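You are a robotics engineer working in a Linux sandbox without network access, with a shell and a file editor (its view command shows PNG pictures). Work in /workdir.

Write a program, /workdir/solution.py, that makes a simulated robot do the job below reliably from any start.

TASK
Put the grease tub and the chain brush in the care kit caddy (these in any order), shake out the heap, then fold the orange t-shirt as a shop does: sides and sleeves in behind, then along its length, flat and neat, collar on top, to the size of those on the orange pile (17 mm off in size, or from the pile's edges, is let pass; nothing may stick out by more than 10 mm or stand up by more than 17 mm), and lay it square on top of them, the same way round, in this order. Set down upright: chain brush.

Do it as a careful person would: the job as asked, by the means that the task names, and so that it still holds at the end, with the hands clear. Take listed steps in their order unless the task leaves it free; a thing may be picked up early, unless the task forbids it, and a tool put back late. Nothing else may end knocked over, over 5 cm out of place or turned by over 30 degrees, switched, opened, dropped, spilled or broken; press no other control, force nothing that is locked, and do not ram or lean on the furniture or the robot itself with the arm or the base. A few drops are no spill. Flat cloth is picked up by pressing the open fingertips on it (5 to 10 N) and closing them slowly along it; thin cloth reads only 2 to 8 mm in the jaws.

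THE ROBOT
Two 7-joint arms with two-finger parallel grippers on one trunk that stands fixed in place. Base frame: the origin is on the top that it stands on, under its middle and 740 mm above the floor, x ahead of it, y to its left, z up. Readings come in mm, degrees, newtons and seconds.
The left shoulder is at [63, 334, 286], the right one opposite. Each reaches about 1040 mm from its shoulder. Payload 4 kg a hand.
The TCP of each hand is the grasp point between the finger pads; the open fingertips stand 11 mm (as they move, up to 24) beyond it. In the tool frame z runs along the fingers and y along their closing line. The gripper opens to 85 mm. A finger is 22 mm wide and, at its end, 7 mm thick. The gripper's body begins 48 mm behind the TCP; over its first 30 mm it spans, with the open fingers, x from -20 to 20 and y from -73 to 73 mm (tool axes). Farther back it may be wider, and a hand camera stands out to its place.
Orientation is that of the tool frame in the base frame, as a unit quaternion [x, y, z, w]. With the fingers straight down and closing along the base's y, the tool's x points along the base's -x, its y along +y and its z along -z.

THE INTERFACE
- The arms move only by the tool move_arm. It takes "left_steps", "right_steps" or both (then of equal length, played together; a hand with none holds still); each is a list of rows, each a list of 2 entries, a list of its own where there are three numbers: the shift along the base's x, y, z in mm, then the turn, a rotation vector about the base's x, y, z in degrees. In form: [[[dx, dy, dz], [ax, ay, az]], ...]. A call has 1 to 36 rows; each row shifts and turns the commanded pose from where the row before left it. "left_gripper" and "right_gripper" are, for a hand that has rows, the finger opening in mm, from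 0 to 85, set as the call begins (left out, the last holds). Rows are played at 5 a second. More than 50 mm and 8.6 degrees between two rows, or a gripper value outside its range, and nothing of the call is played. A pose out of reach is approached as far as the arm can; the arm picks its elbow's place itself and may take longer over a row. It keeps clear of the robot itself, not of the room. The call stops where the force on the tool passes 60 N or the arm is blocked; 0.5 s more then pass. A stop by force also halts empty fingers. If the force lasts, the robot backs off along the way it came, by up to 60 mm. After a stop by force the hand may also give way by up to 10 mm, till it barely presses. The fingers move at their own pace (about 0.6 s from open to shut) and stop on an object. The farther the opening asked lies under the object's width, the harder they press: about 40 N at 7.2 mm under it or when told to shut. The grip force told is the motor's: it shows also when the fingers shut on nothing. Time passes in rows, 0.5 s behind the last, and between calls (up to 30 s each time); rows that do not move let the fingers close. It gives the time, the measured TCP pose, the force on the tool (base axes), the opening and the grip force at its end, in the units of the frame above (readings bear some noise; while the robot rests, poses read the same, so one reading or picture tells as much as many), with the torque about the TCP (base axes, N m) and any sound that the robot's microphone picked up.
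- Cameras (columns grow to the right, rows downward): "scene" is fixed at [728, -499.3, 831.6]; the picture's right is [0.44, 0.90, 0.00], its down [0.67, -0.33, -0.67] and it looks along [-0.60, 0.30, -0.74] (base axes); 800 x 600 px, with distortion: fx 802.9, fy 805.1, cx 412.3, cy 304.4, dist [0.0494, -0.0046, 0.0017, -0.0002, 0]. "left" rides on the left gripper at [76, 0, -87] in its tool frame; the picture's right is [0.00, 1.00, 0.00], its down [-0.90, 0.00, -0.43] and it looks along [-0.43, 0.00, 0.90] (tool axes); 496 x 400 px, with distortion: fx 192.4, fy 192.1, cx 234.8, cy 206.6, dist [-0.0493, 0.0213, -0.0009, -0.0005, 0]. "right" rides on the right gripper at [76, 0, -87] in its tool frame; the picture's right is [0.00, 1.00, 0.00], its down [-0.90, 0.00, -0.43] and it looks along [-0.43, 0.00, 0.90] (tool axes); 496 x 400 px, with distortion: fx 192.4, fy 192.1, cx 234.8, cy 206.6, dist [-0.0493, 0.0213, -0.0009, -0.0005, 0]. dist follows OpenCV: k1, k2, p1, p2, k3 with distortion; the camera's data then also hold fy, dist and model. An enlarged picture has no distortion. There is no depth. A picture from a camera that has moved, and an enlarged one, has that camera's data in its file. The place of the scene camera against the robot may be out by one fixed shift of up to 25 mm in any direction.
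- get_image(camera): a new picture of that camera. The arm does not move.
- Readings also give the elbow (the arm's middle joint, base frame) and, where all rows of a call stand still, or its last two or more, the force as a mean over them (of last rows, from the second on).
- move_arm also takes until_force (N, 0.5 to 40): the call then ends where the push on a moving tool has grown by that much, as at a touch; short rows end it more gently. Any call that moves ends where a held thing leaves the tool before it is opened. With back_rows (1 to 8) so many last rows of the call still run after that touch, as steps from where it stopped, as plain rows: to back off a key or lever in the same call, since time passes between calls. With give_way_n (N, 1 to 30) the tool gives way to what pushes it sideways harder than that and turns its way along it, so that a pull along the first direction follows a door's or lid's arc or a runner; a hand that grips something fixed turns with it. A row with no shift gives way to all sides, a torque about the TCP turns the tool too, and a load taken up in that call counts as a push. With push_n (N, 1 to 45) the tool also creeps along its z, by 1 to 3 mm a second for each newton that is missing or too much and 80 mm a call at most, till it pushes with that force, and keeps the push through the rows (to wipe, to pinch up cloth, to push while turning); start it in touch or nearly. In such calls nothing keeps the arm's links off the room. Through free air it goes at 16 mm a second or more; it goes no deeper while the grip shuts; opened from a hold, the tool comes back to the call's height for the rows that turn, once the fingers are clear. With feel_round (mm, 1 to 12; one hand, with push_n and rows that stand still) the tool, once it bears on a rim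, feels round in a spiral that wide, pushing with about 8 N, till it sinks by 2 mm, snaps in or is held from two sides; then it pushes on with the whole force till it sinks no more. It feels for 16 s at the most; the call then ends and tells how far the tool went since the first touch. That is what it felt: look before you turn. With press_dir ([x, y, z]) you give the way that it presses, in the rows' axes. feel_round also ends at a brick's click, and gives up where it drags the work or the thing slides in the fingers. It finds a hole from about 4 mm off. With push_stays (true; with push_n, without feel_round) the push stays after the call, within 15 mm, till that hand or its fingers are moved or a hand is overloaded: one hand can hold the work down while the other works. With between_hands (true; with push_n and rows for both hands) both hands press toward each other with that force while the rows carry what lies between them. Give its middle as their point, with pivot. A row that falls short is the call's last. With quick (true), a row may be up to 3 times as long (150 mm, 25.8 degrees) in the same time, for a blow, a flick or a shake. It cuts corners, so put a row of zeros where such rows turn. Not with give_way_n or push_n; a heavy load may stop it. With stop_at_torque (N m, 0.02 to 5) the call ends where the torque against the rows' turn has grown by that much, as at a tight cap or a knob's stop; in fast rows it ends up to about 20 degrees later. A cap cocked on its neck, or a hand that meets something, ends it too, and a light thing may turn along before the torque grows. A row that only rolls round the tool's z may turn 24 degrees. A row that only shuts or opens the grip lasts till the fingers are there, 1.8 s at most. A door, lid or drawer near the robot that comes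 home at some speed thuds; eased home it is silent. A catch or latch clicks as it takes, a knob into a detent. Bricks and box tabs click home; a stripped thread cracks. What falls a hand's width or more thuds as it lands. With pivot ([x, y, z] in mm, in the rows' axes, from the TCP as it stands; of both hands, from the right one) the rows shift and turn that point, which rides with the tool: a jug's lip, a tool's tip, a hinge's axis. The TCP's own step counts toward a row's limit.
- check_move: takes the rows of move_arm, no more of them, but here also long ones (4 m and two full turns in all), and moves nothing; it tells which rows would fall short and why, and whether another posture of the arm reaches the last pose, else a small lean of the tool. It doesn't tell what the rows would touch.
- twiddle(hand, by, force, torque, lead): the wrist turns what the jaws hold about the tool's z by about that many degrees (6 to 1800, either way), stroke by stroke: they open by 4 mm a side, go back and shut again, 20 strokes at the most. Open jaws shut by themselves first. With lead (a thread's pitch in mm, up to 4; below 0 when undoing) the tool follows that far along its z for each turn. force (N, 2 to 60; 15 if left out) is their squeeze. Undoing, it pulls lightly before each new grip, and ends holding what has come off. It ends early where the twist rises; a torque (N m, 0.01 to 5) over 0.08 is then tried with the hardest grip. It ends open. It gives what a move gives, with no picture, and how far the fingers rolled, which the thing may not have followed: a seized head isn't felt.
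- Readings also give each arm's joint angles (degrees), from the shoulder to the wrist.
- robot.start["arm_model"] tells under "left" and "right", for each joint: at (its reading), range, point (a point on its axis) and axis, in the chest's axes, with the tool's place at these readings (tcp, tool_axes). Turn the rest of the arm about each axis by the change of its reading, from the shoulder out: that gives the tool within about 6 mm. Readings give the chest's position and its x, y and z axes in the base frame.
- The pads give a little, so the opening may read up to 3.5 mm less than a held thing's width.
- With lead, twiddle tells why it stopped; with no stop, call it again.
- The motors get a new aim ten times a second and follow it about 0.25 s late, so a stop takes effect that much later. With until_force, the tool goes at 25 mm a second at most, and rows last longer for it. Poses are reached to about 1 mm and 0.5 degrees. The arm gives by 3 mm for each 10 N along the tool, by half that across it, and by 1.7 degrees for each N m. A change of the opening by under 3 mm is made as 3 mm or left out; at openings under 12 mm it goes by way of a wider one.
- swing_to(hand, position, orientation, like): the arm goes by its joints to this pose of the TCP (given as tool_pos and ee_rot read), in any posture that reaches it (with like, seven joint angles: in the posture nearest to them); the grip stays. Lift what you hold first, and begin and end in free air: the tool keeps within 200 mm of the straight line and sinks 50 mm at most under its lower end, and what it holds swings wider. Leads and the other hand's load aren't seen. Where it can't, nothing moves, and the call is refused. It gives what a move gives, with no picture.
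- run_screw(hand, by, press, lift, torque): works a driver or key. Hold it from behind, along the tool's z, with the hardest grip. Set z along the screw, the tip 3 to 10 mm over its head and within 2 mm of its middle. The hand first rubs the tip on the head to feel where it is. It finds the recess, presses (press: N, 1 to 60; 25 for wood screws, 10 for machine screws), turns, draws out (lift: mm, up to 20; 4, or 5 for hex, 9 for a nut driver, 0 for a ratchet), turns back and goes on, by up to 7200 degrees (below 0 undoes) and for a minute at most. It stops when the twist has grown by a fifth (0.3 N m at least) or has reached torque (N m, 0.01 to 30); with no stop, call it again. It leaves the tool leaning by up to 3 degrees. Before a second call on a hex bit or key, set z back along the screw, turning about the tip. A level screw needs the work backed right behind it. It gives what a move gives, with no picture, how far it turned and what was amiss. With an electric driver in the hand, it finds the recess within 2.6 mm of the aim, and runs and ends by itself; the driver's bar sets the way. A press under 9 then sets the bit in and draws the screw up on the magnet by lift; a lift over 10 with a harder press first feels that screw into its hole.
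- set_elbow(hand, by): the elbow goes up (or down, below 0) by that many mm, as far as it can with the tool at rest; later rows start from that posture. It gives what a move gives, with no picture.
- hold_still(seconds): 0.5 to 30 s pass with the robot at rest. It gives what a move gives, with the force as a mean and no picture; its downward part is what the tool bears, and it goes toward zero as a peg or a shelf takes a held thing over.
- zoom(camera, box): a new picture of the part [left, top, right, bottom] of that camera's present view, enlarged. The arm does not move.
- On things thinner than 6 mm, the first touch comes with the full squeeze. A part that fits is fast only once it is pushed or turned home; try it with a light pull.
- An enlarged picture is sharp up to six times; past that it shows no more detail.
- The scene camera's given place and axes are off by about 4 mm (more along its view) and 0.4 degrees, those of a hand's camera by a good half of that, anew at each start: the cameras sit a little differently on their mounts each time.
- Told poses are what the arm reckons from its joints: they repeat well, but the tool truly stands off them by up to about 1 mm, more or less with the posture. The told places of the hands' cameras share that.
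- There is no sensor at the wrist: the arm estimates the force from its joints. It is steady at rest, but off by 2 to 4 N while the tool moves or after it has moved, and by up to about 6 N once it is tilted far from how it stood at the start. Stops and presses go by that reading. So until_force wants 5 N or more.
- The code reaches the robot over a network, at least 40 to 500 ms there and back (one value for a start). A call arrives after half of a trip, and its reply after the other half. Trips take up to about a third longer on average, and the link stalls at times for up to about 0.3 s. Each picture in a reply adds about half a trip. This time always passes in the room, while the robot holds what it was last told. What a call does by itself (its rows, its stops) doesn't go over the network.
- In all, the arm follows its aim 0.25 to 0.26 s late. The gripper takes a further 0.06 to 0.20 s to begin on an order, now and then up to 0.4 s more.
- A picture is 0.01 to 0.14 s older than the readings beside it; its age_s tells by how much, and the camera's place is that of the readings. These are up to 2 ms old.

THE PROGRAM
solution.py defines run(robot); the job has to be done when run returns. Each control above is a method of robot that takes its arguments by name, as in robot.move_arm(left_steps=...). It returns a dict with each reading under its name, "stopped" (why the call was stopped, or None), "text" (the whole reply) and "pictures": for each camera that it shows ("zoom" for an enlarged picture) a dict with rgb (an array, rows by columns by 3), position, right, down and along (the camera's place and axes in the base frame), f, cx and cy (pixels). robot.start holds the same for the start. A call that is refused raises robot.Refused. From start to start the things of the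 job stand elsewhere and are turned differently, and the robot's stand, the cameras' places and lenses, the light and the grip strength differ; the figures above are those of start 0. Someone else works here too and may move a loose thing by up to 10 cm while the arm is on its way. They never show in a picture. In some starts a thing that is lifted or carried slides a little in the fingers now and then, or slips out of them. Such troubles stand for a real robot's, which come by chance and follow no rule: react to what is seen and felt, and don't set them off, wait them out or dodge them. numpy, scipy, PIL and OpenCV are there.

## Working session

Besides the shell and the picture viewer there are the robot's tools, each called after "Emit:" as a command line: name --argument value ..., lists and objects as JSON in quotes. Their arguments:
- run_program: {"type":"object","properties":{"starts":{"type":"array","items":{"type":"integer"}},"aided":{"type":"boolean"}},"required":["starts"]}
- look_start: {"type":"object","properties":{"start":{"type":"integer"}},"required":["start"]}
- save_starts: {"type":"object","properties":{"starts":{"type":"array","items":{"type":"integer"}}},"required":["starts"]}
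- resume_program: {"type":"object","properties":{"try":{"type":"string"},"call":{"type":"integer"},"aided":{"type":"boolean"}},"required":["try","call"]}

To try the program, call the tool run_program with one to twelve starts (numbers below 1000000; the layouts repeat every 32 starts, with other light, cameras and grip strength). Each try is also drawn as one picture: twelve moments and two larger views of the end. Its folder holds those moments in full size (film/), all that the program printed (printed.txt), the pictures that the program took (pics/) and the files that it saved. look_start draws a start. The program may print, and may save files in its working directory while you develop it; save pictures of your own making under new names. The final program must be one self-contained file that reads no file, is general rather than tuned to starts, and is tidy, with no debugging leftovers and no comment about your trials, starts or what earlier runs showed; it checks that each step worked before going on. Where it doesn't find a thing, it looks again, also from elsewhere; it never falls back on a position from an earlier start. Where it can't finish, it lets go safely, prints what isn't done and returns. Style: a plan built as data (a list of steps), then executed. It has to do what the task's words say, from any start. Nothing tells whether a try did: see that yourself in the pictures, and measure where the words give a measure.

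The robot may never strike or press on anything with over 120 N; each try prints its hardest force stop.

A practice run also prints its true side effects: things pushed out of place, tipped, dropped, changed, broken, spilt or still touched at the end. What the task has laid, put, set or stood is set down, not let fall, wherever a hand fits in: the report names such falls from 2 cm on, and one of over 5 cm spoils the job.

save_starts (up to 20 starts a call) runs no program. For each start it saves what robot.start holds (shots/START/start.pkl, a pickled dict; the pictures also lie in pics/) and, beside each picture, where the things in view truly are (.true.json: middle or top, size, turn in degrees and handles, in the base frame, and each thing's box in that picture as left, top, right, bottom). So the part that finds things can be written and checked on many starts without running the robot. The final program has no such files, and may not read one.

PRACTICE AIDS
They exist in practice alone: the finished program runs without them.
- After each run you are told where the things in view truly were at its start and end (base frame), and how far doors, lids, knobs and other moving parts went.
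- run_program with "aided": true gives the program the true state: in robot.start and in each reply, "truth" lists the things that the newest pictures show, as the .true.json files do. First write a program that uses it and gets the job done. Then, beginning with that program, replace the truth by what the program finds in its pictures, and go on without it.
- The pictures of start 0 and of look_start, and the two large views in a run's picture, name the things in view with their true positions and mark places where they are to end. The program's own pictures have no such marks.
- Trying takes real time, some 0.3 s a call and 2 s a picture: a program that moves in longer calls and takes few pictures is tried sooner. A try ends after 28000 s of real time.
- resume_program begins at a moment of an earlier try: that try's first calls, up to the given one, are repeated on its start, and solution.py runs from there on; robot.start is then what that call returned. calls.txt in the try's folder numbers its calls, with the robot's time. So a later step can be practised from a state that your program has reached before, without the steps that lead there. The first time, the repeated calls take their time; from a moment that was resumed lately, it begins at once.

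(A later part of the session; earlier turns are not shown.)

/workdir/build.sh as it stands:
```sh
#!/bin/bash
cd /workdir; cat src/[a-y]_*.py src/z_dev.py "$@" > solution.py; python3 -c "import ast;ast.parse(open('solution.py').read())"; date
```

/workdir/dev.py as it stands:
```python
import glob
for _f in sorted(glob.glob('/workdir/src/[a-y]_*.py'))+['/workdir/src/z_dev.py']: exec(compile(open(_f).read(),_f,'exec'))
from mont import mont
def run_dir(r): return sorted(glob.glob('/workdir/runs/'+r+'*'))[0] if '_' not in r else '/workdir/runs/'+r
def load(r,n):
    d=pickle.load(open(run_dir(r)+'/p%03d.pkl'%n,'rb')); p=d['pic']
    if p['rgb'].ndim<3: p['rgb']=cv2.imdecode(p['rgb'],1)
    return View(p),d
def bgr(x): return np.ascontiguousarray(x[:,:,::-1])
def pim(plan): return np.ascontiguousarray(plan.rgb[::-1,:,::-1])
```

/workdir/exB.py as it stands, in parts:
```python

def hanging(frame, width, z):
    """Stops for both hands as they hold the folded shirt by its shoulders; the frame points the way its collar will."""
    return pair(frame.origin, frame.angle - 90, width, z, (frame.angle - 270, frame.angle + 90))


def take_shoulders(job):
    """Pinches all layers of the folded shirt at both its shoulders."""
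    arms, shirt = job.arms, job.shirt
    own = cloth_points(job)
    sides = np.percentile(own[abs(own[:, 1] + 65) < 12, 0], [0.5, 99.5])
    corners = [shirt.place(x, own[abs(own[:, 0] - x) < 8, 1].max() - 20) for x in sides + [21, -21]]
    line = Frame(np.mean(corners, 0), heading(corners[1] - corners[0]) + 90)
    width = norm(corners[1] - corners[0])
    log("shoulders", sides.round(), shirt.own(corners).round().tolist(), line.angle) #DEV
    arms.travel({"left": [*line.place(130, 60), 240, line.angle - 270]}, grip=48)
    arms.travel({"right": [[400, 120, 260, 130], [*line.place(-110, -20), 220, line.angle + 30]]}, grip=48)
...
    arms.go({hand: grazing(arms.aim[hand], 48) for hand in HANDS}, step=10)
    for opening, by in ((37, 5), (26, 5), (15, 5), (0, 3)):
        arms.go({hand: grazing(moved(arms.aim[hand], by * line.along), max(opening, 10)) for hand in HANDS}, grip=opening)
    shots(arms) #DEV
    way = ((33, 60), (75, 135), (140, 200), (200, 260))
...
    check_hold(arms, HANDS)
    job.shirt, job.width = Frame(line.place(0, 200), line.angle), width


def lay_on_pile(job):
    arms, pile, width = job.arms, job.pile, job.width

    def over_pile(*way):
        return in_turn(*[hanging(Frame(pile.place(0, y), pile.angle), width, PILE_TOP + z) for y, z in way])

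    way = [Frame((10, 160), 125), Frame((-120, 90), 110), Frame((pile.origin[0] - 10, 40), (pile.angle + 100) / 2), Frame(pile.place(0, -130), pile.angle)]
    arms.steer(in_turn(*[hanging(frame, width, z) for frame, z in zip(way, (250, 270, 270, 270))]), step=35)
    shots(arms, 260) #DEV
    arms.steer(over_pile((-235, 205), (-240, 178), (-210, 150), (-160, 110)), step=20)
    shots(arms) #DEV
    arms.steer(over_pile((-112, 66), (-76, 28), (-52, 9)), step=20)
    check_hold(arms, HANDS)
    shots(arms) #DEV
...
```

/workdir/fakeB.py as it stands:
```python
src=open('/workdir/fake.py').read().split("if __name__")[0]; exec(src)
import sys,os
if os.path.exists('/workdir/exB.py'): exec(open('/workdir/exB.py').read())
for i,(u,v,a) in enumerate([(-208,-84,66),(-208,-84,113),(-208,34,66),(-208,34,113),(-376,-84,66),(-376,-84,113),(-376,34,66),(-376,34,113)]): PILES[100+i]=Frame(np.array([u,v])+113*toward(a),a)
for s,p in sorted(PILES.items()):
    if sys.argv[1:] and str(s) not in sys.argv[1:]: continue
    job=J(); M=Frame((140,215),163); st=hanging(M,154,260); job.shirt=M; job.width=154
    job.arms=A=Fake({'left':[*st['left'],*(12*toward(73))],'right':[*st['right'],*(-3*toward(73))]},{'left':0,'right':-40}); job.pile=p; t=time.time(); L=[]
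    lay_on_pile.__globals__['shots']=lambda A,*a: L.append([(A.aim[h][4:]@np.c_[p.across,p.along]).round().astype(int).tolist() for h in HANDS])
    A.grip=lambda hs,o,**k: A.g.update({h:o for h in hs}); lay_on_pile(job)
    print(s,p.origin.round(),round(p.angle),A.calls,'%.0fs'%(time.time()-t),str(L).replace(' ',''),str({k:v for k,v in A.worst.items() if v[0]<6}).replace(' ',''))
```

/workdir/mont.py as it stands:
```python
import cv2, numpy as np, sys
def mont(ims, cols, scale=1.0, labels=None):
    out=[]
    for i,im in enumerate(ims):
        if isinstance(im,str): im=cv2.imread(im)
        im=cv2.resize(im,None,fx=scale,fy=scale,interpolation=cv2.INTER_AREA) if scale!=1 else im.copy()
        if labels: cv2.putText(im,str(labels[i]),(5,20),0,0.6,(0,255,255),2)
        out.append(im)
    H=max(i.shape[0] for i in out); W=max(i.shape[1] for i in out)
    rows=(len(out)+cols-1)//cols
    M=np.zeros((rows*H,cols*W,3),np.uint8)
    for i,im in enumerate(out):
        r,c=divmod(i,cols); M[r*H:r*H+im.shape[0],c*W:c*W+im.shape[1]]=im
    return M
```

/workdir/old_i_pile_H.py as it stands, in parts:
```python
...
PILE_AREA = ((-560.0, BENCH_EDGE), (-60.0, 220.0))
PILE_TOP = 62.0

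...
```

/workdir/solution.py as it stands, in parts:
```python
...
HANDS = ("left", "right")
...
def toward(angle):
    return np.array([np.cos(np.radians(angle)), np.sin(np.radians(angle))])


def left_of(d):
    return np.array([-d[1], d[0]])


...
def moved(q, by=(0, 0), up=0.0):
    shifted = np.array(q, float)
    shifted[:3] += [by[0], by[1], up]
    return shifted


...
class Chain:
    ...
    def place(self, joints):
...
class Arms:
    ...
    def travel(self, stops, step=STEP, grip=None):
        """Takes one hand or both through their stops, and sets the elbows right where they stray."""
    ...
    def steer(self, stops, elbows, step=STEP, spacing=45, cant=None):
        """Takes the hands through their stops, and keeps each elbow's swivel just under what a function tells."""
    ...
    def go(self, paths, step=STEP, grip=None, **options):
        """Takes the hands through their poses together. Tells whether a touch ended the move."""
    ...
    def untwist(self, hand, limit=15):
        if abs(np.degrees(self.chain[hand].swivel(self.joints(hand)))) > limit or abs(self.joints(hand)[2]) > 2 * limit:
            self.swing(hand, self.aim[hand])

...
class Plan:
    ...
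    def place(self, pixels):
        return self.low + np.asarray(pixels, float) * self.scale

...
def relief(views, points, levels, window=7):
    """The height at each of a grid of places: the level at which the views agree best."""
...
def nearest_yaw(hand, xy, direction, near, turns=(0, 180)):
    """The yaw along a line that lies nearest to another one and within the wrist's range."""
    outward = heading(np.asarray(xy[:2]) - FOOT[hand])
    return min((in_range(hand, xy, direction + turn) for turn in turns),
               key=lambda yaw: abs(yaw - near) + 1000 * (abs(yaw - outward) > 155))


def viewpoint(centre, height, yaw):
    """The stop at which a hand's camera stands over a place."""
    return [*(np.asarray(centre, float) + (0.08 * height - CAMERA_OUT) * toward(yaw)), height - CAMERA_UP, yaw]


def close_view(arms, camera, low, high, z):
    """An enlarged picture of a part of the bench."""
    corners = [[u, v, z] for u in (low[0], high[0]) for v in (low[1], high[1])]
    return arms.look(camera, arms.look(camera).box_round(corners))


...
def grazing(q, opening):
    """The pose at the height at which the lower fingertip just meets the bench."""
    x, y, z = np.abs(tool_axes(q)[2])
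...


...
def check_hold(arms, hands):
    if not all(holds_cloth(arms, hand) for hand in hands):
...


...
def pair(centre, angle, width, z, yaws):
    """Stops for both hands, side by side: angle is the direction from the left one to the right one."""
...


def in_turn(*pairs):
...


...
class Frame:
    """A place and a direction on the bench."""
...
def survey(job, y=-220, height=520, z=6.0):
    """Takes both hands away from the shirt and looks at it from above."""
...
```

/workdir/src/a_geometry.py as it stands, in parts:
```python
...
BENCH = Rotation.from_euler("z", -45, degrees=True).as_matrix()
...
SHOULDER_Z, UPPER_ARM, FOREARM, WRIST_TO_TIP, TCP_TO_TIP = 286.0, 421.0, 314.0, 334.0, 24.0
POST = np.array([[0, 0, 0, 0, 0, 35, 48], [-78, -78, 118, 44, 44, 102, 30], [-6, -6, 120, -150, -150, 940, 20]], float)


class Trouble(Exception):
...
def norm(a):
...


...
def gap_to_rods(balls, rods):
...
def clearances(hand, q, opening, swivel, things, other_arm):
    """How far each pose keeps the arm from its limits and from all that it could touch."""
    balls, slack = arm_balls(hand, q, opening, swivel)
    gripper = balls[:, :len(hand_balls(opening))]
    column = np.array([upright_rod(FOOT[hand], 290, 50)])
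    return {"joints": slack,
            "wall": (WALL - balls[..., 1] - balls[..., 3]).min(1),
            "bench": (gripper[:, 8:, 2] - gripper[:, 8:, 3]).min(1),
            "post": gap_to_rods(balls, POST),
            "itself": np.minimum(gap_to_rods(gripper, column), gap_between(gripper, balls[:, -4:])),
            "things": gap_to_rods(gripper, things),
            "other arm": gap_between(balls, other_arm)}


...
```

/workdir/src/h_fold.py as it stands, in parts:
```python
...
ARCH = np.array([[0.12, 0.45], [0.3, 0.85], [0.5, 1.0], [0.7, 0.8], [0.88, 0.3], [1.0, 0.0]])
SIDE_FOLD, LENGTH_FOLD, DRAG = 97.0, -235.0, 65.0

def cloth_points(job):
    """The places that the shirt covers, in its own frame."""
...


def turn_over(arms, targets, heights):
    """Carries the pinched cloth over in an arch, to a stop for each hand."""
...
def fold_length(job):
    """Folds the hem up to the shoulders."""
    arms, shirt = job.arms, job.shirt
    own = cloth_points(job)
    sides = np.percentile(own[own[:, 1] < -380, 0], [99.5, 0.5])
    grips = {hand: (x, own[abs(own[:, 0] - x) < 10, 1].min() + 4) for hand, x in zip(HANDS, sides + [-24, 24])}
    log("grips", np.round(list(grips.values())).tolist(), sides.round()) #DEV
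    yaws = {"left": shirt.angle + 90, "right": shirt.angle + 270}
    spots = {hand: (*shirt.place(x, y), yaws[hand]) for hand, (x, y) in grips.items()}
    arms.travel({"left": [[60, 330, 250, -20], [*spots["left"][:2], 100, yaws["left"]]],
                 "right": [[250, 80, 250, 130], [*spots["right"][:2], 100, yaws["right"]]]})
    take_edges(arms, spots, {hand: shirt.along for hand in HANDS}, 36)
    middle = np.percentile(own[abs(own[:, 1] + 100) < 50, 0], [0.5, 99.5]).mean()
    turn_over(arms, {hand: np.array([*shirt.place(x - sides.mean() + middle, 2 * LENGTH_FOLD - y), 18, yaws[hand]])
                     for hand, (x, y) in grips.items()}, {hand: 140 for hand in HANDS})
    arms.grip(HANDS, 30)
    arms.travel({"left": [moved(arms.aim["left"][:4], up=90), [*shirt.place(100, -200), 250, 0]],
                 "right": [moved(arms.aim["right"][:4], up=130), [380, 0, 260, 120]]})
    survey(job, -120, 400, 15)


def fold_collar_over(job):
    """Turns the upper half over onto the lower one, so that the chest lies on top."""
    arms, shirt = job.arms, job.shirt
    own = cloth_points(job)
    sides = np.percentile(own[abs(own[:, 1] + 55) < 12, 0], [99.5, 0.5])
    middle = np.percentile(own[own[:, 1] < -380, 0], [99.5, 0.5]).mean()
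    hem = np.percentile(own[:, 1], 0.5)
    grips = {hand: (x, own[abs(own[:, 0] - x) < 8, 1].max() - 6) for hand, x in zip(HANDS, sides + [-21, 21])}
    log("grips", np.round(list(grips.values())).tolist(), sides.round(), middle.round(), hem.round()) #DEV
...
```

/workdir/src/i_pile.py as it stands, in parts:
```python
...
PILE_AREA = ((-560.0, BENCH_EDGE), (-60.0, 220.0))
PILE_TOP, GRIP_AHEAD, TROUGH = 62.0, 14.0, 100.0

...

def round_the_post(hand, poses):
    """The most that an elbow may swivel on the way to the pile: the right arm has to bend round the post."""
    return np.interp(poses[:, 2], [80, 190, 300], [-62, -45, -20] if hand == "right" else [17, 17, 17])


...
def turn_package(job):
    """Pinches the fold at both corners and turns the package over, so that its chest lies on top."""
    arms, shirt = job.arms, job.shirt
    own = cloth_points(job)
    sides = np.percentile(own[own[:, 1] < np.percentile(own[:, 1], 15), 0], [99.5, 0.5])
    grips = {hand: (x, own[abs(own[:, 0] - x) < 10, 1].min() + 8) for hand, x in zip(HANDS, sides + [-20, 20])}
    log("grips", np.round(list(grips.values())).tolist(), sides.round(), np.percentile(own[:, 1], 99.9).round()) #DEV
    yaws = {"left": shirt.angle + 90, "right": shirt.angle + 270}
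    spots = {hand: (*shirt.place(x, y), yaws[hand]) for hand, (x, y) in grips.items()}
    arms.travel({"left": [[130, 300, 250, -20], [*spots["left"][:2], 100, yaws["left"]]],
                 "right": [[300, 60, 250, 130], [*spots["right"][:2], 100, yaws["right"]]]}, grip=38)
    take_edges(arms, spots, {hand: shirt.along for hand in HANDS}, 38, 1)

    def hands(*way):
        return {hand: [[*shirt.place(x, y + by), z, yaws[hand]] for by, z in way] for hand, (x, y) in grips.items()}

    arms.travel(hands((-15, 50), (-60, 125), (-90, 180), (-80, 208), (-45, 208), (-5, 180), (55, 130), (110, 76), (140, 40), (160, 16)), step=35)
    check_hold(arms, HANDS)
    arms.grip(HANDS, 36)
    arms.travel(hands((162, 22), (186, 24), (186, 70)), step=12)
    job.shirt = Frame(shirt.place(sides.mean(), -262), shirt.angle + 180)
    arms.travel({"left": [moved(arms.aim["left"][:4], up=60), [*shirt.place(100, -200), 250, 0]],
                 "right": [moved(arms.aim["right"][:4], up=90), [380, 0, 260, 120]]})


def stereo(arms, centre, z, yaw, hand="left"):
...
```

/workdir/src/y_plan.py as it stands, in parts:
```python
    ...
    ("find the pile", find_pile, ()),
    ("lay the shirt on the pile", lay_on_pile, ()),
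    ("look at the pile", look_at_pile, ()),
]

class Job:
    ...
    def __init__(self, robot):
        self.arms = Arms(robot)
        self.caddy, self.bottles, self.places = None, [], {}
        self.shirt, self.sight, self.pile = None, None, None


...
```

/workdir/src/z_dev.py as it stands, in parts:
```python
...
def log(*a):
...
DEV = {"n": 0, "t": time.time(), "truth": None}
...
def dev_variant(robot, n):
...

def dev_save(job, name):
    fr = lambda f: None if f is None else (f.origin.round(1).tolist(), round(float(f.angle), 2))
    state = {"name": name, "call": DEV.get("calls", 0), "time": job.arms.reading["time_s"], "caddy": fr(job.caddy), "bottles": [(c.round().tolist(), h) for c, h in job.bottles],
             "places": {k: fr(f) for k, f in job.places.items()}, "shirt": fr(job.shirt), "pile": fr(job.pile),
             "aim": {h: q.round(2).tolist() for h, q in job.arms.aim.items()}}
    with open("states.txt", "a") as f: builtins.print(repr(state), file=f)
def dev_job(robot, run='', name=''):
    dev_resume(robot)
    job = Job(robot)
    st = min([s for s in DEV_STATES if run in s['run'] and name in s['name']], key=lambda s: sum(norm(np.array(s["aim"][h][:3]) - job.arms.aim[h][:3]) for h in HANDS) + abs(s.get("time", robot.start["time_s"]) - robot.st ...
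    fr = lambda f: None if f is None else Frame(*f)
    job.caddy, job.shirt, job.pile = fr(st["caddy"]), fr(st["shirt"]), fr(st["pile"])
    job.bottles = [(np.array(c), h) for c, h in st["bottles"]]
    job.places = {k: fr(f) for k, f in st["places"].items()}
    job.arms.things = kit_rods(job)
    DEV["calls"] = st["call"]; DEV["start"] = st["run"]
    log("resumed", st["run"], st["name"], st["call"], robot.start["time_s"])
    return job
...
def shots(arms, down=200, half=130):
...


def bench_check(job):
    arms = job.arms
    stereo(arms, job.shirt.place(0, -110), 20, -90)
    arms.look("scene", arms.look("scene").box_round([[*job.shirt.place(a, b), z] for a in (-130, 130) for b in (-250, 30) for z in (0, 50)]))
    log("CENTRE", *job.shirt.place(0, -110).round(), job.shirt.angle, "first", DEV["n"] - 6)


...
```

```bash
cd /workdir && python3 - <<'E'
p='src/a_geometry.py'; s=open(p).read()
s=s.replace("""[-6, -6, 120, -150, -150, 940, 20]], float)
""","""[-6, -6, 120, -150, -150, 940, 20]], float)
BEHIND_POST = np.array([[-6 + k / 2, -6 - k, 120, -150 + k / 2, -150 - k, 940, 20] for k in (50, 100, 150, 200, 250)])
""")
s=s.replace('''"post": gap_to_rods(balls, POST),''','''"post": gap_to_rods(balls, [*POST, *BEHIND_POST]),''')
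open(p,'w').write(s)
E
python3 fakeB.py 4 8 14 100 101 102 104 105
```

```text
4 [-253.   23.] 92 17 4s [[[-4,0],[1,-24]],[[0,0],[1,-30]],[[0,0],[7,-23]]] {}
8 [-174.   49.] 66 21 3s [[[-4,2],[-15,-34]],[[0,0],[-5,-30]],[[0,0],[-7,-44]]] {}
14 [-222.   45.] 89 17 3s [[[3,-2],[-1,-37]],[[0,0],[-8,-29]],[[0,0],[6,-23]]] {}
100 [-162.   19.] 66 18 3s [[[-3,-7],[-22,-49]],[[0,0],[-18,-41]],[[-4,2],[-15,-34]]] {'r.post':(5,[-138,-111,270,158,0,-50],-49)}
101 [-252.   20.] 113 17 3s [[[0,0],[9,-22]],[[0,0],[-17,-42]],[[0,0],[14,-11]]] {'l.otherarm':(-5,[-265,-146,270,-157,0,2],6),'r.otherarm':(-5,[-124,-86,270,203,13,-25],-41)}
102 [-162.  137.] 66 17 3s [[[0,0],[3,-24]],[[0,0],[-5,-30]],[[-1,13],[1,-13]]] {}
104 [-330.   19.] 66 19 3s [[[0,0],[9,-22]],[[0,0],[3,-30]],[[0,0],[9,-22]]] {}
105 [-420.   20.] 113 17 4s [[[0,0],[18,-2]],[[0,0],[14,-11]],[[0,0],[17,-7]]] {'l.otherarm':(4,[-488,-19,270,-162,0,0],12),'r.otherarm':(4,[-342,29,270,198,-17,-5],-43)}
```

```bash
cd /workdir && cat > jumps.py <<'E'
from dev import *
import sys
for d in sorted(sum([glob.glob('runs/%s_start*'%r) for r in sys.argv[1:]],[])):
    last={}; out=[]
    for f in sorted(glob.glob(d+'/p0*.pkl')):
        D=pickle.load(open(f,'rb'))
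        for t in D['truth'] or []:
            if 'centre' not in t: continue
            k=t['name']+(str(int(t['centre'][2]//21)) if t['name'].startswith('folded') else ''); c=BENCH.T@t['centre']
            n=int(f[-7:-4])
            if k in last and norm(c[:2]-last[k][:2])>12 and not (k=='orange t-shirt' and n>12) and not (k in('grease tub','chain brush') and c[2]>21): out.append((n,k,(c-last[k])[:2].round().tolist()))
            last[k]=c
    if out: print(d[5:],out)
E
python3 jumps.py 026 027 028 029 030 036 | cut -c1-250
```

```text
026_start11 [(1, 'bottle cap', [0.0, -48.0]), (2, 'bottle cap', [0.0, 48.0]), (2, 'bottle cap', [0.0, -48.0]), (3, 'bottle cap', [0.0, 48.0]), (3, 'bottle cap', [0.0, -48.0]), (4, 'bottle cap', [0.0, 48.0]), (4, 'bottle cap', [0.0, -48.0]), (5, 'bott
027_start11 [(1, 'bottle cap', [0.0, -48.0]), (2, 'bottle cap', [0.0, 48.0]), (2, 'bottle cap', [0.0, -48.0]), (3, 'bottle cap', [0.0, 48.0]), (3, 'bottle cap', [0.0, -48.0]), (4, 'bottle cap', [0.0, 48.0]), (4, 'bottle cap', [0.0, -48.0]), (5, 'bott
028_start32 [(1, 'bottle cap', [0.0, -48.0]), (2, 'bottle cap', [0.0, 48.0]), (2, 'bottle cap', [0.0, -48.0]), (3, 'bottle cap', [0.0, 48.0]), (3, 'bottle cap', [0.0, -48.0]), (4, 'bottle cap', [0.0, 48.0]), (4, 'bottle cap', [0.0, -48.0]), (5, 'bott
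028_start33 [(1, 'bottle cap', [0.0, -48.0]), (2, 'bottle cap', [0.0, 48.0]), (2, 'bottle cap', [0.0, -48.0]), (3, 'bottle cap', [0.0, 48.0]), (3, 'bottle cap', [0.0, -48.0]), (4, 'bottle cap', [0.0, 48.0]), (4, 'bottle cap', [0.0, -48.0]), (5, 'bott
028_start34 [(1, 'bottle cap', [1.0, -47.0]), (2, 'bottle cap', [-1.0, 47.0]), (2, 'bottle cap', [1.0, -47.0]), (3, 'bottle cap', [-1.0, 47.0]), (3, 'bottle cap', [1.0, -47.0]), (4, 'bottle cap', [-1.0, 47.0]), (4, 'bottle cap', [1.0, -47.0]), (5, 'b
028_start35 [(1, 'bottle cap', [0.0, -48.0]), (2, 'bottle cap', [0.0, 48.0]), (2, 'bottle cap', [0.0, -48.0]), (3, 'bottle cap', [0.0, 48.0]), (3, 'bottle cap', [0.0, -48.0]), (4, 'bottle cap', [0.0, 48.0]), (4, 'bottle cap', [0.0, -48.0]), (5, 'bott
028_start40 [(1, 'bottle cap', [0.0, -48.0]), (2, 'bottle cap', [0.0, 48.0]), (2, 'bottle cap', [0.0, -48.0]), (3, 'bottle cap', [0.0, 48.0]), (3, 'bottle cap', [0.0, -48.0]), (4, 'bottle cap', [0.0, 48.0]), (4, 'bottle cap', [0.0, -48.0]), (5, 'bott
028_start45 [(1, 'bottle cap', [1.0, -47.0]), (2, 'bottle cap', [-1.0, 47.0]), (2, 'bottle cap', [1.0, -47.0]), (3, 'bottle cap', [-1.0, 47.0]), (3, 'bottle cap', [1.0, -47.0]), (4, 'bottle cap', [-1.0, 47.0]), (4, 'bottle cap', [1.0, -47.0]), (5, 'b
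028_start49 [(1, 'bottle cap', [0.0, -48.0]), (2, 'bottle cap', [0.0, 48.0]), (2, 'bottle cap', [0.0, -48.0]), (3, 'bottle cap', [0.0, 48.0]), (3, 'bottle cap', [0.0, -48.0]), (4, 'bottle cap', [0.0, 48.0]), (4, 'bottle cap', [0.0, -48.0]), (5, 'bott
028_start53 [(1, 'bottle cap', [0.0, -48.0]), (2, 'bottle cap', [0.0, 48.0]), (2, 'bottle cap', [0.0, -48.0]), (3, 'bottle cap', [0.0, 48.0]), (3, 'bottle cap', [0.0, -48.0]), (4, 'bottle cap', [0.0, 48.0]), (4, 'bottle cap', [0.0, -48.0]), (5, 'bott
028_start60 [(1, 'bottle cap', [1.0, -47.0]), (2, 'bottle cap', [-1.0, 47.0]), (2, 'bottle cap', [1.0, -47.0]), (3, 'bottle cap', [-1.0, 47.0]), (3, 'bottle cap', [1.0, -47.0]), (4, 'bottle cap', [-1.0, 47.0]), (4, 'bottle cap', [1.0, -47.0]), (5, 'b
028_start61 [(1, 'bottle cap', [0.0, -48.0]), (2, 'bottle cap', [0.0, 48.0]), (2, 'bottle cap', [0.0, -48.0]), (3, 'bottle cap', [0.0, 48.0]), (3, 'bottle cap', [0.0, -48.0]), (4, 'bottle cap', [0.0, 48.0]), (4, 'bottle cap', [0.0, -48.0]), (5, 'bott
028_start62 [(1, 'bottle cap', [0.0, -48.0]), (2, 'bottle cap', [0.0, 48.0]), (2, 'bottle cap', [0.0, -48.0]), (3, 'bottle cap', [0.0, 48.0]), (3, 'bottle cap', [0.0, -48.0]), (4, 'bottle cap', [0.0, 48.0]), (4, 'bottle cap', [0.0, -48.0]), (5, 'bott
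028_start63 [(1, 'bottle cap', [0.0, -48.0]), (2, 'bottle cap', [0.0, 48.0]), (2, 'bottle cap', [0.0, -48.0]), (3, 'bottle cap', [0.0, 48.0]), (3, 'bottle cap', [0.0, -48.0]), (4, 'bottle cap', [0.0, 48.0]), (4, 'bottle cap', [0.0, -48.0]), (5, 'bott
029_start0 [(1, 'bottle cap', [0.0, -48.0]), (2, 'bottle cap', [0.0, 48.0]), (2, 'bottle cap', [0.0, -48.0]), (3, 'bottle cap', [0.0, 48.0]), (3, 'bottle cap', [0.0, -48.0]), (4, 'bottle cap', [0.0, 48.0]), (4, 'bottle cap', [0.0, -48.0]), (5, 'bottl
029_start1 [(1, 'bottle cap', [0.0, -48.0]), (2, 'bottle cap', [0.0, 48.0]), (2, 'bottle cap', [0.0, -48.0]), (3, 'bottle cap', [0.0, 48.0]), (3, 'bottle cap', [0.0, -48.0]), (4, 'bottle cap', [0.0, 48.0]), (4, 'bottle cap', [0.0, -48.0]), (5, 'bottl
029_start13 [(1, 'bottle cap', [0.0, -48.0]), (2, 'bottle cap', [0.0, 48.0]), (2, 'bottle cap', [0.0, -48.0]), (3, 'bottle cap', [0.0, 48.0]), (3, 'bottle cap', [0.0, -48.0]), (4, 'bottle cap', [0.0, 48.0]), (4, 'bottle cap', [0.0, -48.0]), (5, 'bott
029_start16 [(1, 'bottle cap', [0.0, -48.0]), (2, 'bottle cap', [0.0, 48.0]), (2, 'bottle cap', [0.0, -48.0]), (3, 'bottle cap', [0.0, 48.0]), (3, 'bottle cap', [0.0, -48.0]), (4, 'bottle cap', [0.0, 48.0]), (4, 'bottle cap', [0.0, -48.0]), (5, 'bott
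029_start17 [(1, 'bottle cap', [0.0, -48.0]), (2, 'bottle cap', [0.0, 48.0]), (2, 'bottle cap', [0.0, -48.0]), (3, 'bottle cap', [0.0, 48.0]), (3, 'bottle cap', [0.0, -48.0]), (4, 'bottle cap', [0.0, 48.0]), (4, 'bottle cap', [0.0, -48.0]), (5, 'bott
029_start2 [(1, 'bottle cap', [1.0, -47.0]), (2, 'bottle cap', [-1.0, 47.0]), (2, 'bottle cap', [1.0, -47.0]), (3, 'bottle cap', [-1.0, 47.0]), (3, 'bottle cap', [1.0, -47.0]), (4, 'grease tub', [-31.0, -1.0]), (4, 'bottle cap', [-1.0, 47.0]), (4, 'b
029_start24 [(1, 'bottle cap', [1.0, -47.0]), (2, 'bottle cap', [-1.0, 47.0]), (2, 'bottle cap', [1.0, -47.0]), (3, 'bottle cap', [-1.0, 47.0]), (3, 'bottle cap', [1.0, -47.0]), (4, 'bottle cap', [-1.0, 47.0]), (4, 'bottle cap', [1.0, -47.0]), (5, 'b
029_start29 [(1, 'bottle cap', [1.0, -47.0]), (2, 'bottle cap', [-1.0, 47.0]), (2, 'bottle cap', [1.0, -47.0]), (3, 'bottle cap', [-1.0, 47.0]), (3, 'bottle cap', [1.0, -47.0]), (4, 'bottle cap', [-1.0, 47.0]), (4, 'bottle cap', [1.0, -47.0]), (5, 'b
029_start3 [(1, 'bottle cap', [0.0, -48.0]), (2, 'bottle cap', [0.0, 48.0]), (2, 'bottle cap', [0.0, -48.0]), (3, 'bottle cap', [0.0, 48.0]), (3, 'bottle cap', [0.0, -48.0]), (4, 'bottle cap', [0.0, 48.0]), (4, 'bottle cap', [0.0, -48.0]), (5, 'bottl
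029_start31 [(1, 'bottle cap', [1.0, -47.0]), (2, 'bottle cap', [-1.0, 47.0]), (2, 'bottle cap', [1.0, -47.0]), (3, 'bottle cap', [-1.0, 47.0]), (3, 'bottle cap', [1.0, -47.0]), (4, 'bottle cap', [-1.0, 47.0]), (4, 'bottle cap', [1.0, -47.0]), (5, 'b
029_start5 [(1, 'bottle cap', [0.0, -48.0]), (2, 'bottle cap', [0.0, 48.0]), (2, 'bottle cap', [0.0, -48.0]), (3, 'bottle cap', [0.0, 48.0]), (3, 'bottle cap', [0.0, -48.0]), (4, 'bottle cap', [0.0, 48.0]), (4, 'bottle cap', [0.0, -48.0]), (5, 'bottl
029_start6 [(1, 'bottle cap', [1.0, -47.0]), (2, 'bottle cap', [-1.0, 47.0]), (2, 'bottle cap', [1.0, -47.0]), (3, 'bottle cap', [-1.0, 47.0]), (3, 'bottle cap', [1.0, -47.0]), (4, 'grease tub', [-12.0, -28.0]), (4, 'bottle cap', [-1.0, 47.0]), (4, '
030_start0 [(1, 'bottle cap', [0.0, -48.0]), (2, 'bottle cap', [0.0, 48.0]), (2, 'bottle cap', [0.0, -48.0]), (3, 'bottle cap', [0.0, 48.0]), (3, 'bottle cap', [0.0, -48.0]), (4, 'bottle cap', [0.0, 48.0]), (4, 'bottle cap', [0.0, -48.0]), (5, 'bottl
030_start1 [(1, 'bottle cap', [0.0, -48.0]), (2, 'bottle cap', [0.0, 48.0]), (2, 'bottle cap', [0.0, -48.0]), (3, 'bottle cap', [0.0, 48.0]), (3, 'bottle cap', [0.0, -48.0]), (4, 'bottle cap', [0.0, 48.0]), (4, 'bottle cap', [0.0, -48.0]), (5, 'bottl
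030_start11 [(1, 'bottle cap', [0.0, -48.0]), (2, 'bottle cap', [0.0, 48.0]), (2, 'bottle cap', [0.0, -48.0]), (3, 'bottle cap', [0.0, 48.0]), (3, 'bottle cap', [0.0, -48.0]), (4, 'bottle cap', [0.0, 48.0]), (4, 'bottle cap', [0.0, -48.0]), (5, 'bott
030_start13 [(1, 'bottle cap', [0.0, -48.0]), (2, 'bottle cap', [0.0, 48.0]), (2, 'bottle cap', [0.0, -48.0]), (3, 'bottle cap', [0.0, 48.0]), (3, 'bottle cap', [0.0, -48.0]), (4, 'grease tub', [-26.0, 15.0]), (4, 'bottle cap', [0.0, 48.0]), (4, 'bot
030_start16 [(1, 'bottle cap', [0.0, -48.0]), (2, 'bottle cap', [0.0, 48.0]), (2, 'bottle cap', [0.0, -48.0]), (3, 'bottle cap', [0.0, 48.0]), (3, 'bottle cap', [0.0, -48.0]), (4, 'bottle cap', [0.0, 48.0]), (4, 'bottle cap', [0.0, -48.0]), (5, 'bott
030_start17 [(1, 'bottle cap', [0.0, -48.0]), (2, 'bottle cap', [0.0, 48.0]), (2, 'bottle cap', [0.0, -48.0]), (3, 'bottle cap', [0.0, 48.0]), (3, 'bottle cap', [0.0, -48.0]), (4, 'bottle cap', [0.0, 48.0]), (4, 'bottle cap', [0.0, -48.0]), (5, 'bott
030_start2 [(1, 'bottle cap', [1.0, -47.0]), (2, 'bottle cap', [-1.0, 47.0]), (2, 'bottle cap', [1.0, -47.0]), (3, 'bottle cap', [-1.0, 47.0]), (3, 'bottle cap', [1.0, -47.0]), (4, 'bottle cap', [-1.0, 47.0]), (4, 'bottle cap', [1.0, -47.0]), (5, 'bo
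030_start3 [(1, 'bottle cap', [0.0, -48.0]), (2, 'bottle cap', [0.0, 48.0]), (2, 'bottle cap', [0.0, -48.0]), (3, 'bottle cap', [0.0, 48.0]), (3, 'bottle cap', [0.0, -48.0]), (4, 'bottle cap', [0.0, 48.0]), (4, 'bottle cap', [0.0, -48.0]), (5, 'bottl
030_start4 [(1, 'bottle cap', [1.0, -47.0]), (2, 'bottle cap', [-1.0, 47.0]), (2, 'bottle cap', [1.0, -47.0]), (3, 'bottle cap', [-1.0, 47.0]), (3, 'bottle cap', [1.0, -47.0]), (4, 'bottle cap', [-1.0, 47.0]), (4, 'bottle cap', [1.0, -47.0]), (5, 'bo
030_start6 [(1, 'bottle cap', [1.0, -47.0]), (2, 'bottle cap', [-1.0, 47.0]), (2, 'bottle cap', [1.0, -47.0]), (3, 'bottle cap', [-1.0, 47.0]), (3, 'bottle cap', [1.0, -47.0]), (4, 'bottle cap', [-1.0, 47.0]), (4, 'bottle cap', [1.0, -47.0]), (5, 'bo
030_start8 [(1, 'bottle cap', [0.0, -48.0]), (2, 'bottle cap', [0.0, 48.0]), (2, 'bottle cap', [0.0, -48.0]), (3, 'bottle cap', [0.0, 48.0]), (3, 'bottle cap', [0.0, -48.0]), (4, 'bottle cap', [0.0, 48.0]), (4, 'bottle cap', [0.0, -48.0]), (5, 'bottl
030_start9 [(1, 'bottle cap', [1.0, -47.0]), (2, 'bottle cap', [-1.0, 47.0]), (2, 'bottle cap', [1.0, -47.0]), (3, 'bottle cap', [-1.0, 47.0]), (3, 'bottle cap', [1.0, -47.0]), (4, 'bottle cap', [-1.0, 47.0]), (4, 'bottle cap', [1.0, -47.0]), (5, 'bo
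036_start0 [(1, 'bottle cap', [0.0, -48.0]), (2, 'bottle cap', [0.0, 48.0]), (2, 'bottle cap', [0.0, -48.0]), (3, 'bottle cap', [0.0, 48.0]), (3, 'bottle cap', [0.0, -48.0])]
036_start13 [(1, 'bottle cap', [0.0, -48.0]), (2, 'bottle cap', [0.0, 48.0]), (2, 'bottle cap', [0.0, -48.0]), (3, 'bottle cap', [0.0, 48.0]), (3, 'bottle cap', [0.0, -48.0]), (5, 'battery', [-44.0, 0.0])]
036_start14 [(1, 'bottle cap', [0.0, -48.0]), (2, 'bottle cap', [0.0, 48.0]), (2, 'bottle cap', [0.0, -48.0]), (3, 'bottle cap', [0.0, 48.0]), (3, 'bottle cap', [0.0, -48.0])]
036_start18 [(1, 'bottle cap', [0.0, -48.0]), (2, 'bottle cap', [0.0, 48.0]), (2, 'bottle cap', [0.0, -48.0]), (3, 'bottle cap', [0.0, 48.0]), (3, 'bottle cap', [0.0, -48.0]), (5, 'battery', [-44.0, 0.0])]
036_start20 [(1, 'bottle cap', [1.0, -47.0]), (2, 'bottle cap', [-1.0, 47.0]), (2, 'bottle cap', [1.0, -47.0]), (3, 'bottle cap', [-1.0, 47.0]), (3, 'bottle cap', [1.0, -47.0])]
036_start8 [(1, 'bottle cap', [0.0, -48.0]), (2, 'bottle cap', [0.0, 48.0]), (2, 'bottle cap', [0.0, -48.0]), (3, 'bottle cap', [0.0, 48.0]), (3, 'bottle cap', [0.0, -48.0])]
```

```bash
cd /workdir && sed -i "s/if 'centre' not in t: continue/if 'centre' not in t or t['name'] in ('bottle cap','battery'): continue/" jumps.py && python3 jumps.py 026 027 028 029 030 036 | cut -c1-110 | head -24
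```

```text
026_start11 [(6, 'orange t-shirt', [-505.0, -47.0]), (9, 'orange t-shirt', [-13.0, -54.0]), (12, 'orange t-shi
029_start1 [(7, 'chain brush', [11.0, 16.0])]
029_start2 [(4, 'grease tub', [-31.0, -1.0])]
029_start31 [(7, 'chain brush', [-38.0, 76.0])]
029_start6 [(4, 'grease tub', [-12.0, -28.0])]
030_start1 [(12, 'orange t-shirt', [-139.0, 116.0])]
030_start11 [(12, 'orange t-shirt', [-9.0, 108.0])]
030_start13 [(4, 'grease tub', [-26.0, 15.0])]
030_start17 [(12, 'orange t-shirt', [-164.0, 78.0])]
030_start2 [(12, 'orange t-shirt', [-13.0, 103.0])]
030_start4 [(6, 'chain brush', [9.0, 39.0]), (7, 'chain brush', [5.0, 16.0])]
030_start8 [(12, 'orange t-shirt', [-60.0, 120.0])]
030_start9 [(12, 'orange t-shirt', [-68.0, 75.0])]
```

```bash
cd /workdir && cp src/i_pile.py old_i_pile_A.py && cp src/h_fold.py old_h_fold.py && python3 - <<'E'
p='src/i_pile.py'; s=open(p).read()
a=s.index("def round_the_post")
s=s[:a].replace("PILE_TOP, GRIP_AHEAD, TROUGH = 62.0, 14.0, 100.0","PILE_TOP = 62.0")+'''def hanging(frame, width, z):
    """Stops for both hands as they hold the folded shirt by its shoulders; the frame points the way its collar will."""
    return pair(frame.origin, frame.angle - 90, width, z, (frame.angle - 270, frame.angle + 90))


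def take_shoulders(job):
    """Pinches all layers of the folded shirt at both its shoulders, and lifts it."""
    arms, shirt = job.arms, job.shirt
    survey(job, -120, 400, 12)
    own = cloth_points(job)
    sides = np.percentile(own[abs(own[:, 1] + 70) < 12, 0], [0.5, 99.5])
    places = sides + [19, -19]
    edge = np.mean([own[abs(own[:, 0] - x) < 8, 1].max() for x in places])
    inner = job.hem - 17
    opening, width = edge + 3 - inner, places[1] - places[0]
    line = Frame(shirt.place(places.mean(), inner + opening / 2), shirt.angle + 180)
    log("shoulders", sides.round(), edge.round(), "opening", opening.round(), "fold", np.percentile(own[:, 1], 0.5).round()) #DEV
    arms.travel({"left": [*line.place(130, 60), 240, line.angle - 270]}, grip=opening)
    arms.travel({"right": [[400, 120, 260, 130], [*line.place(-110, -20), 220, line.angle + 30]]}, grip=opening)
    arms.steer(in_turn(hanging(line, width + 30, 130), hanging(line, width, 40)), cant=0)
    arms.go({hand: grazing(arms.aim[hand], opening) for hand in HANDS}, step=10)
    for gap in (*np.linspace(opening, 15, 4)[1:], 0):
        by = (opening - 15) / 6 - 0.7 if gap else 3
        arms.go({hand: grazing(moved(arms.aim[hand], by * line.along), max(gap, 10)) for hand in HANDS}, grip=gap)
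    line = Frame(shirt.place(places.mean(), inner + 9), line.angle)
    way = ((15, 60), (55, 130), (115, 190), (170, 240))
    arms.steer(in_turn(*[hanging(Frame(line.place(0, y), line.angle), width, z) for y, z in way]), step=25)
    check_hold(arms, HANDS)
    job.held = width, inner + 9


def lay_on_pile(job):
    """Carries the hanging shirt round the post and draws it onto the pile, its fold first."""
    arms, pile, (width, grip) = job.arms, job.pile, job.held

    def over_pile(*way):
        return in_turn(*[hanging(Frame(pile.place(0, grip + y), pile.angle), width, PILE_TOP + z) for y, z in way])

    way = [Frame((10, 160), 125), Frame((-120, 90), 110), Frame((pile.origin[0] - 10, 40), (pile.angle + 100) / 2)]
    arms.steer(in_turn(*[hanging(frame, width, z) for frame, z in zip(way, (250, 265, 265))]), step=35)
    arms.steer(over_pile((-70, 205), (-170, 200)), step=30)
    check_hold(arms, HANDS)
    arms.steer(over_pile((-176, 172), (-147, 144), (-100, 106), (-55, 64), (-20, 28), (4, 10)), step=20)
    check_hold(arms, HANDS)
    shots(arms) #DEV
    arms.go({hand: [moved(grazing(arms.aim[hand], 40), up=PILE_TOP + max(16 - 0.3 * norm(arms.aim[hand][4:]), 6))] * 2 for hand in HANDS}, grip=40)
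    arms.go({hand: [moved(arms.aim[hand], (-grip - 8) * pile.along, z) for z in (0, 55)] for hand in HANDS}, step=12)
    arms.steer(in_turn(hanging(Frame(pile.place(0, -50), pile.angle), width + 50, 240)), step=25, spacing=70)
    arms.steer({"right": [[-50, 110, 260, 170], [200, 150, 300, 120]]}, spacing=70)


def pile_relief(job):
    """Places on the pile, in its own frame, with the height of the top shirt at each."""
    arms, centre, yaw = job.arms, job.pile.place(0, -112), -120
    views = []
    for side in (0, -1, 1):
        arms.travel({"left": viewpoint(centre + side * 70 * left_of(toward(yaw)), 410, yaw)}, grip=60)
        arms.untwist("left")
        views.append(close_view(arms, "left", centre - 150, centre + 150, 80))
    log("PILE", DEV["n"] - 4) #DEV
    own = np.stack(np.meshgrid(np.arange(-100, 100.0), np.arange(-235, 10.0)), -1)
    return own, relief(views, job.pile.place(own[..., 0], own[..., 1]), PILE_TOP + np.arange(-4, 62, 1.5)) - PILE_TOP


def pat_down(job):
    """Presses the places that stand up."""
    arms, pile = job.arms, job.pile
    own, height = pile_relief(job)
    height = ndimage.gaussian_filter(height, 4) * np.all(np.abs(own - [0, -115]) < [78, 98], -1)
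    for _ in range(7):
        if height.max() < 31:
            break
        hump = own.reshape(-1, 2)[np.argmax(height)]
        log("pat", hump, height.max().round()) #DEV
        height[norm(own - hump) < 36] = 0
        spot = pile.place(*hump)
        arms.travel({"left": [*spot, PILE_TOP + 70, nearest_yaw("left", spot, pile.angle, -130)]}, grip=22)
        arms.go({"left": [moved(arms.aim["left"], up=-61)] * 2 + [arms.aim["left"]]}, step=21)
    pile_relief(job)
'''
open(p,'w').write(s)
p='src/h_fold.py'; s=open(p).read()
s=s[:s.index("def fold_collar_over")].rstrip()+"\n"
s=s.replace("SIDE_FOLD, LENGTH_FOLD, DRAG = 97.0, -235.0, 65.0","SIDE_FOLD = 95.0")
s=s.replace("""    turn_over(arms, {hand: np.array([*shirt.place(x - sides.mean() + middle, 2 * LENGTH_FOLD - y), 18, yaws[hand]])""","""    job.hem = (-55, -45)[dev_variant(arms.robot, 2)]; log("variant hem", job.hem)
    turn_over(arms, {hand: np.array([*shirt.place(x - sides.mean() + middle, job.hem - 10), 18, yaws[hand]])""")
s=s.replace("""[380, 0, 260, 120]]})
    survey(job, -120, 400, 15)
""","""[380, 0, 260, 120]]})
""")
open(p,'w').write(s)
p='src/y_plan.py'; s=open(p).read()
s=s.replace('''    ("lay the shirt on the pile", lay_on_pile, ()),
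    ("look at the pile", look_at_pile, ()),
''','''    ("lift the folded shirt", take_shoulders, ()),
    ("lay the shirt on the pile", lay_on_pile, ()),
    ("pat the shirt flat", pat_down, ()),
''').replace("        self.shirt, self.sight, self.pile = None, None, None","        self.shirt, self.sight, self.pile = None, None, None\n        self.hem, self.held = None, None")
open(p,'w').write(s)
p='src/z_dev.py'; s=open(p).read()
s=s[:s.index("def bench_check")]
s=s.replace('"pile": fr(job.pile),','"pile": fr(job.pile), "hem": job.hem, "held": job.held and [float(x) for x in job.held],').replace('    job.bottles = [(np','    job.hem, job.held = st.get("hem"), st.get("held")\n    job.bottles = [(np')
open(p,'w').write(s)
E
mv exB.py exB_old.py; sed -i 's/job.width=154/job.held=(154,-63)/' fakeB.py; ./build.sh; python3 fakeB.py 8 9 102; python3 -m pyflakes solution.py 2>/dev/null | head
```

```text
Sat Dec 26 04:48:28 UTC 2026
8 [-174.   49.] 66 20 3s [[[0,0],[-7,-44]]] {'l.joints':(2,[-246,77,75,-204,0,0],3)}
9 [-290.  106.] 75 18 3s [[[0,0],[16,-9]]] {}
102 [-162.  137.] 66 25 3s [[[-1,13],[-4,-24]]] {'l.joints':(-11,[-234,165,78,-204,7,11],3),'l.otherarm':(-5,[-234,165,122,-204,7,11],0),'r.otherarm':(-5,[-93,102,124,156,-6,-23],-35)}
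```

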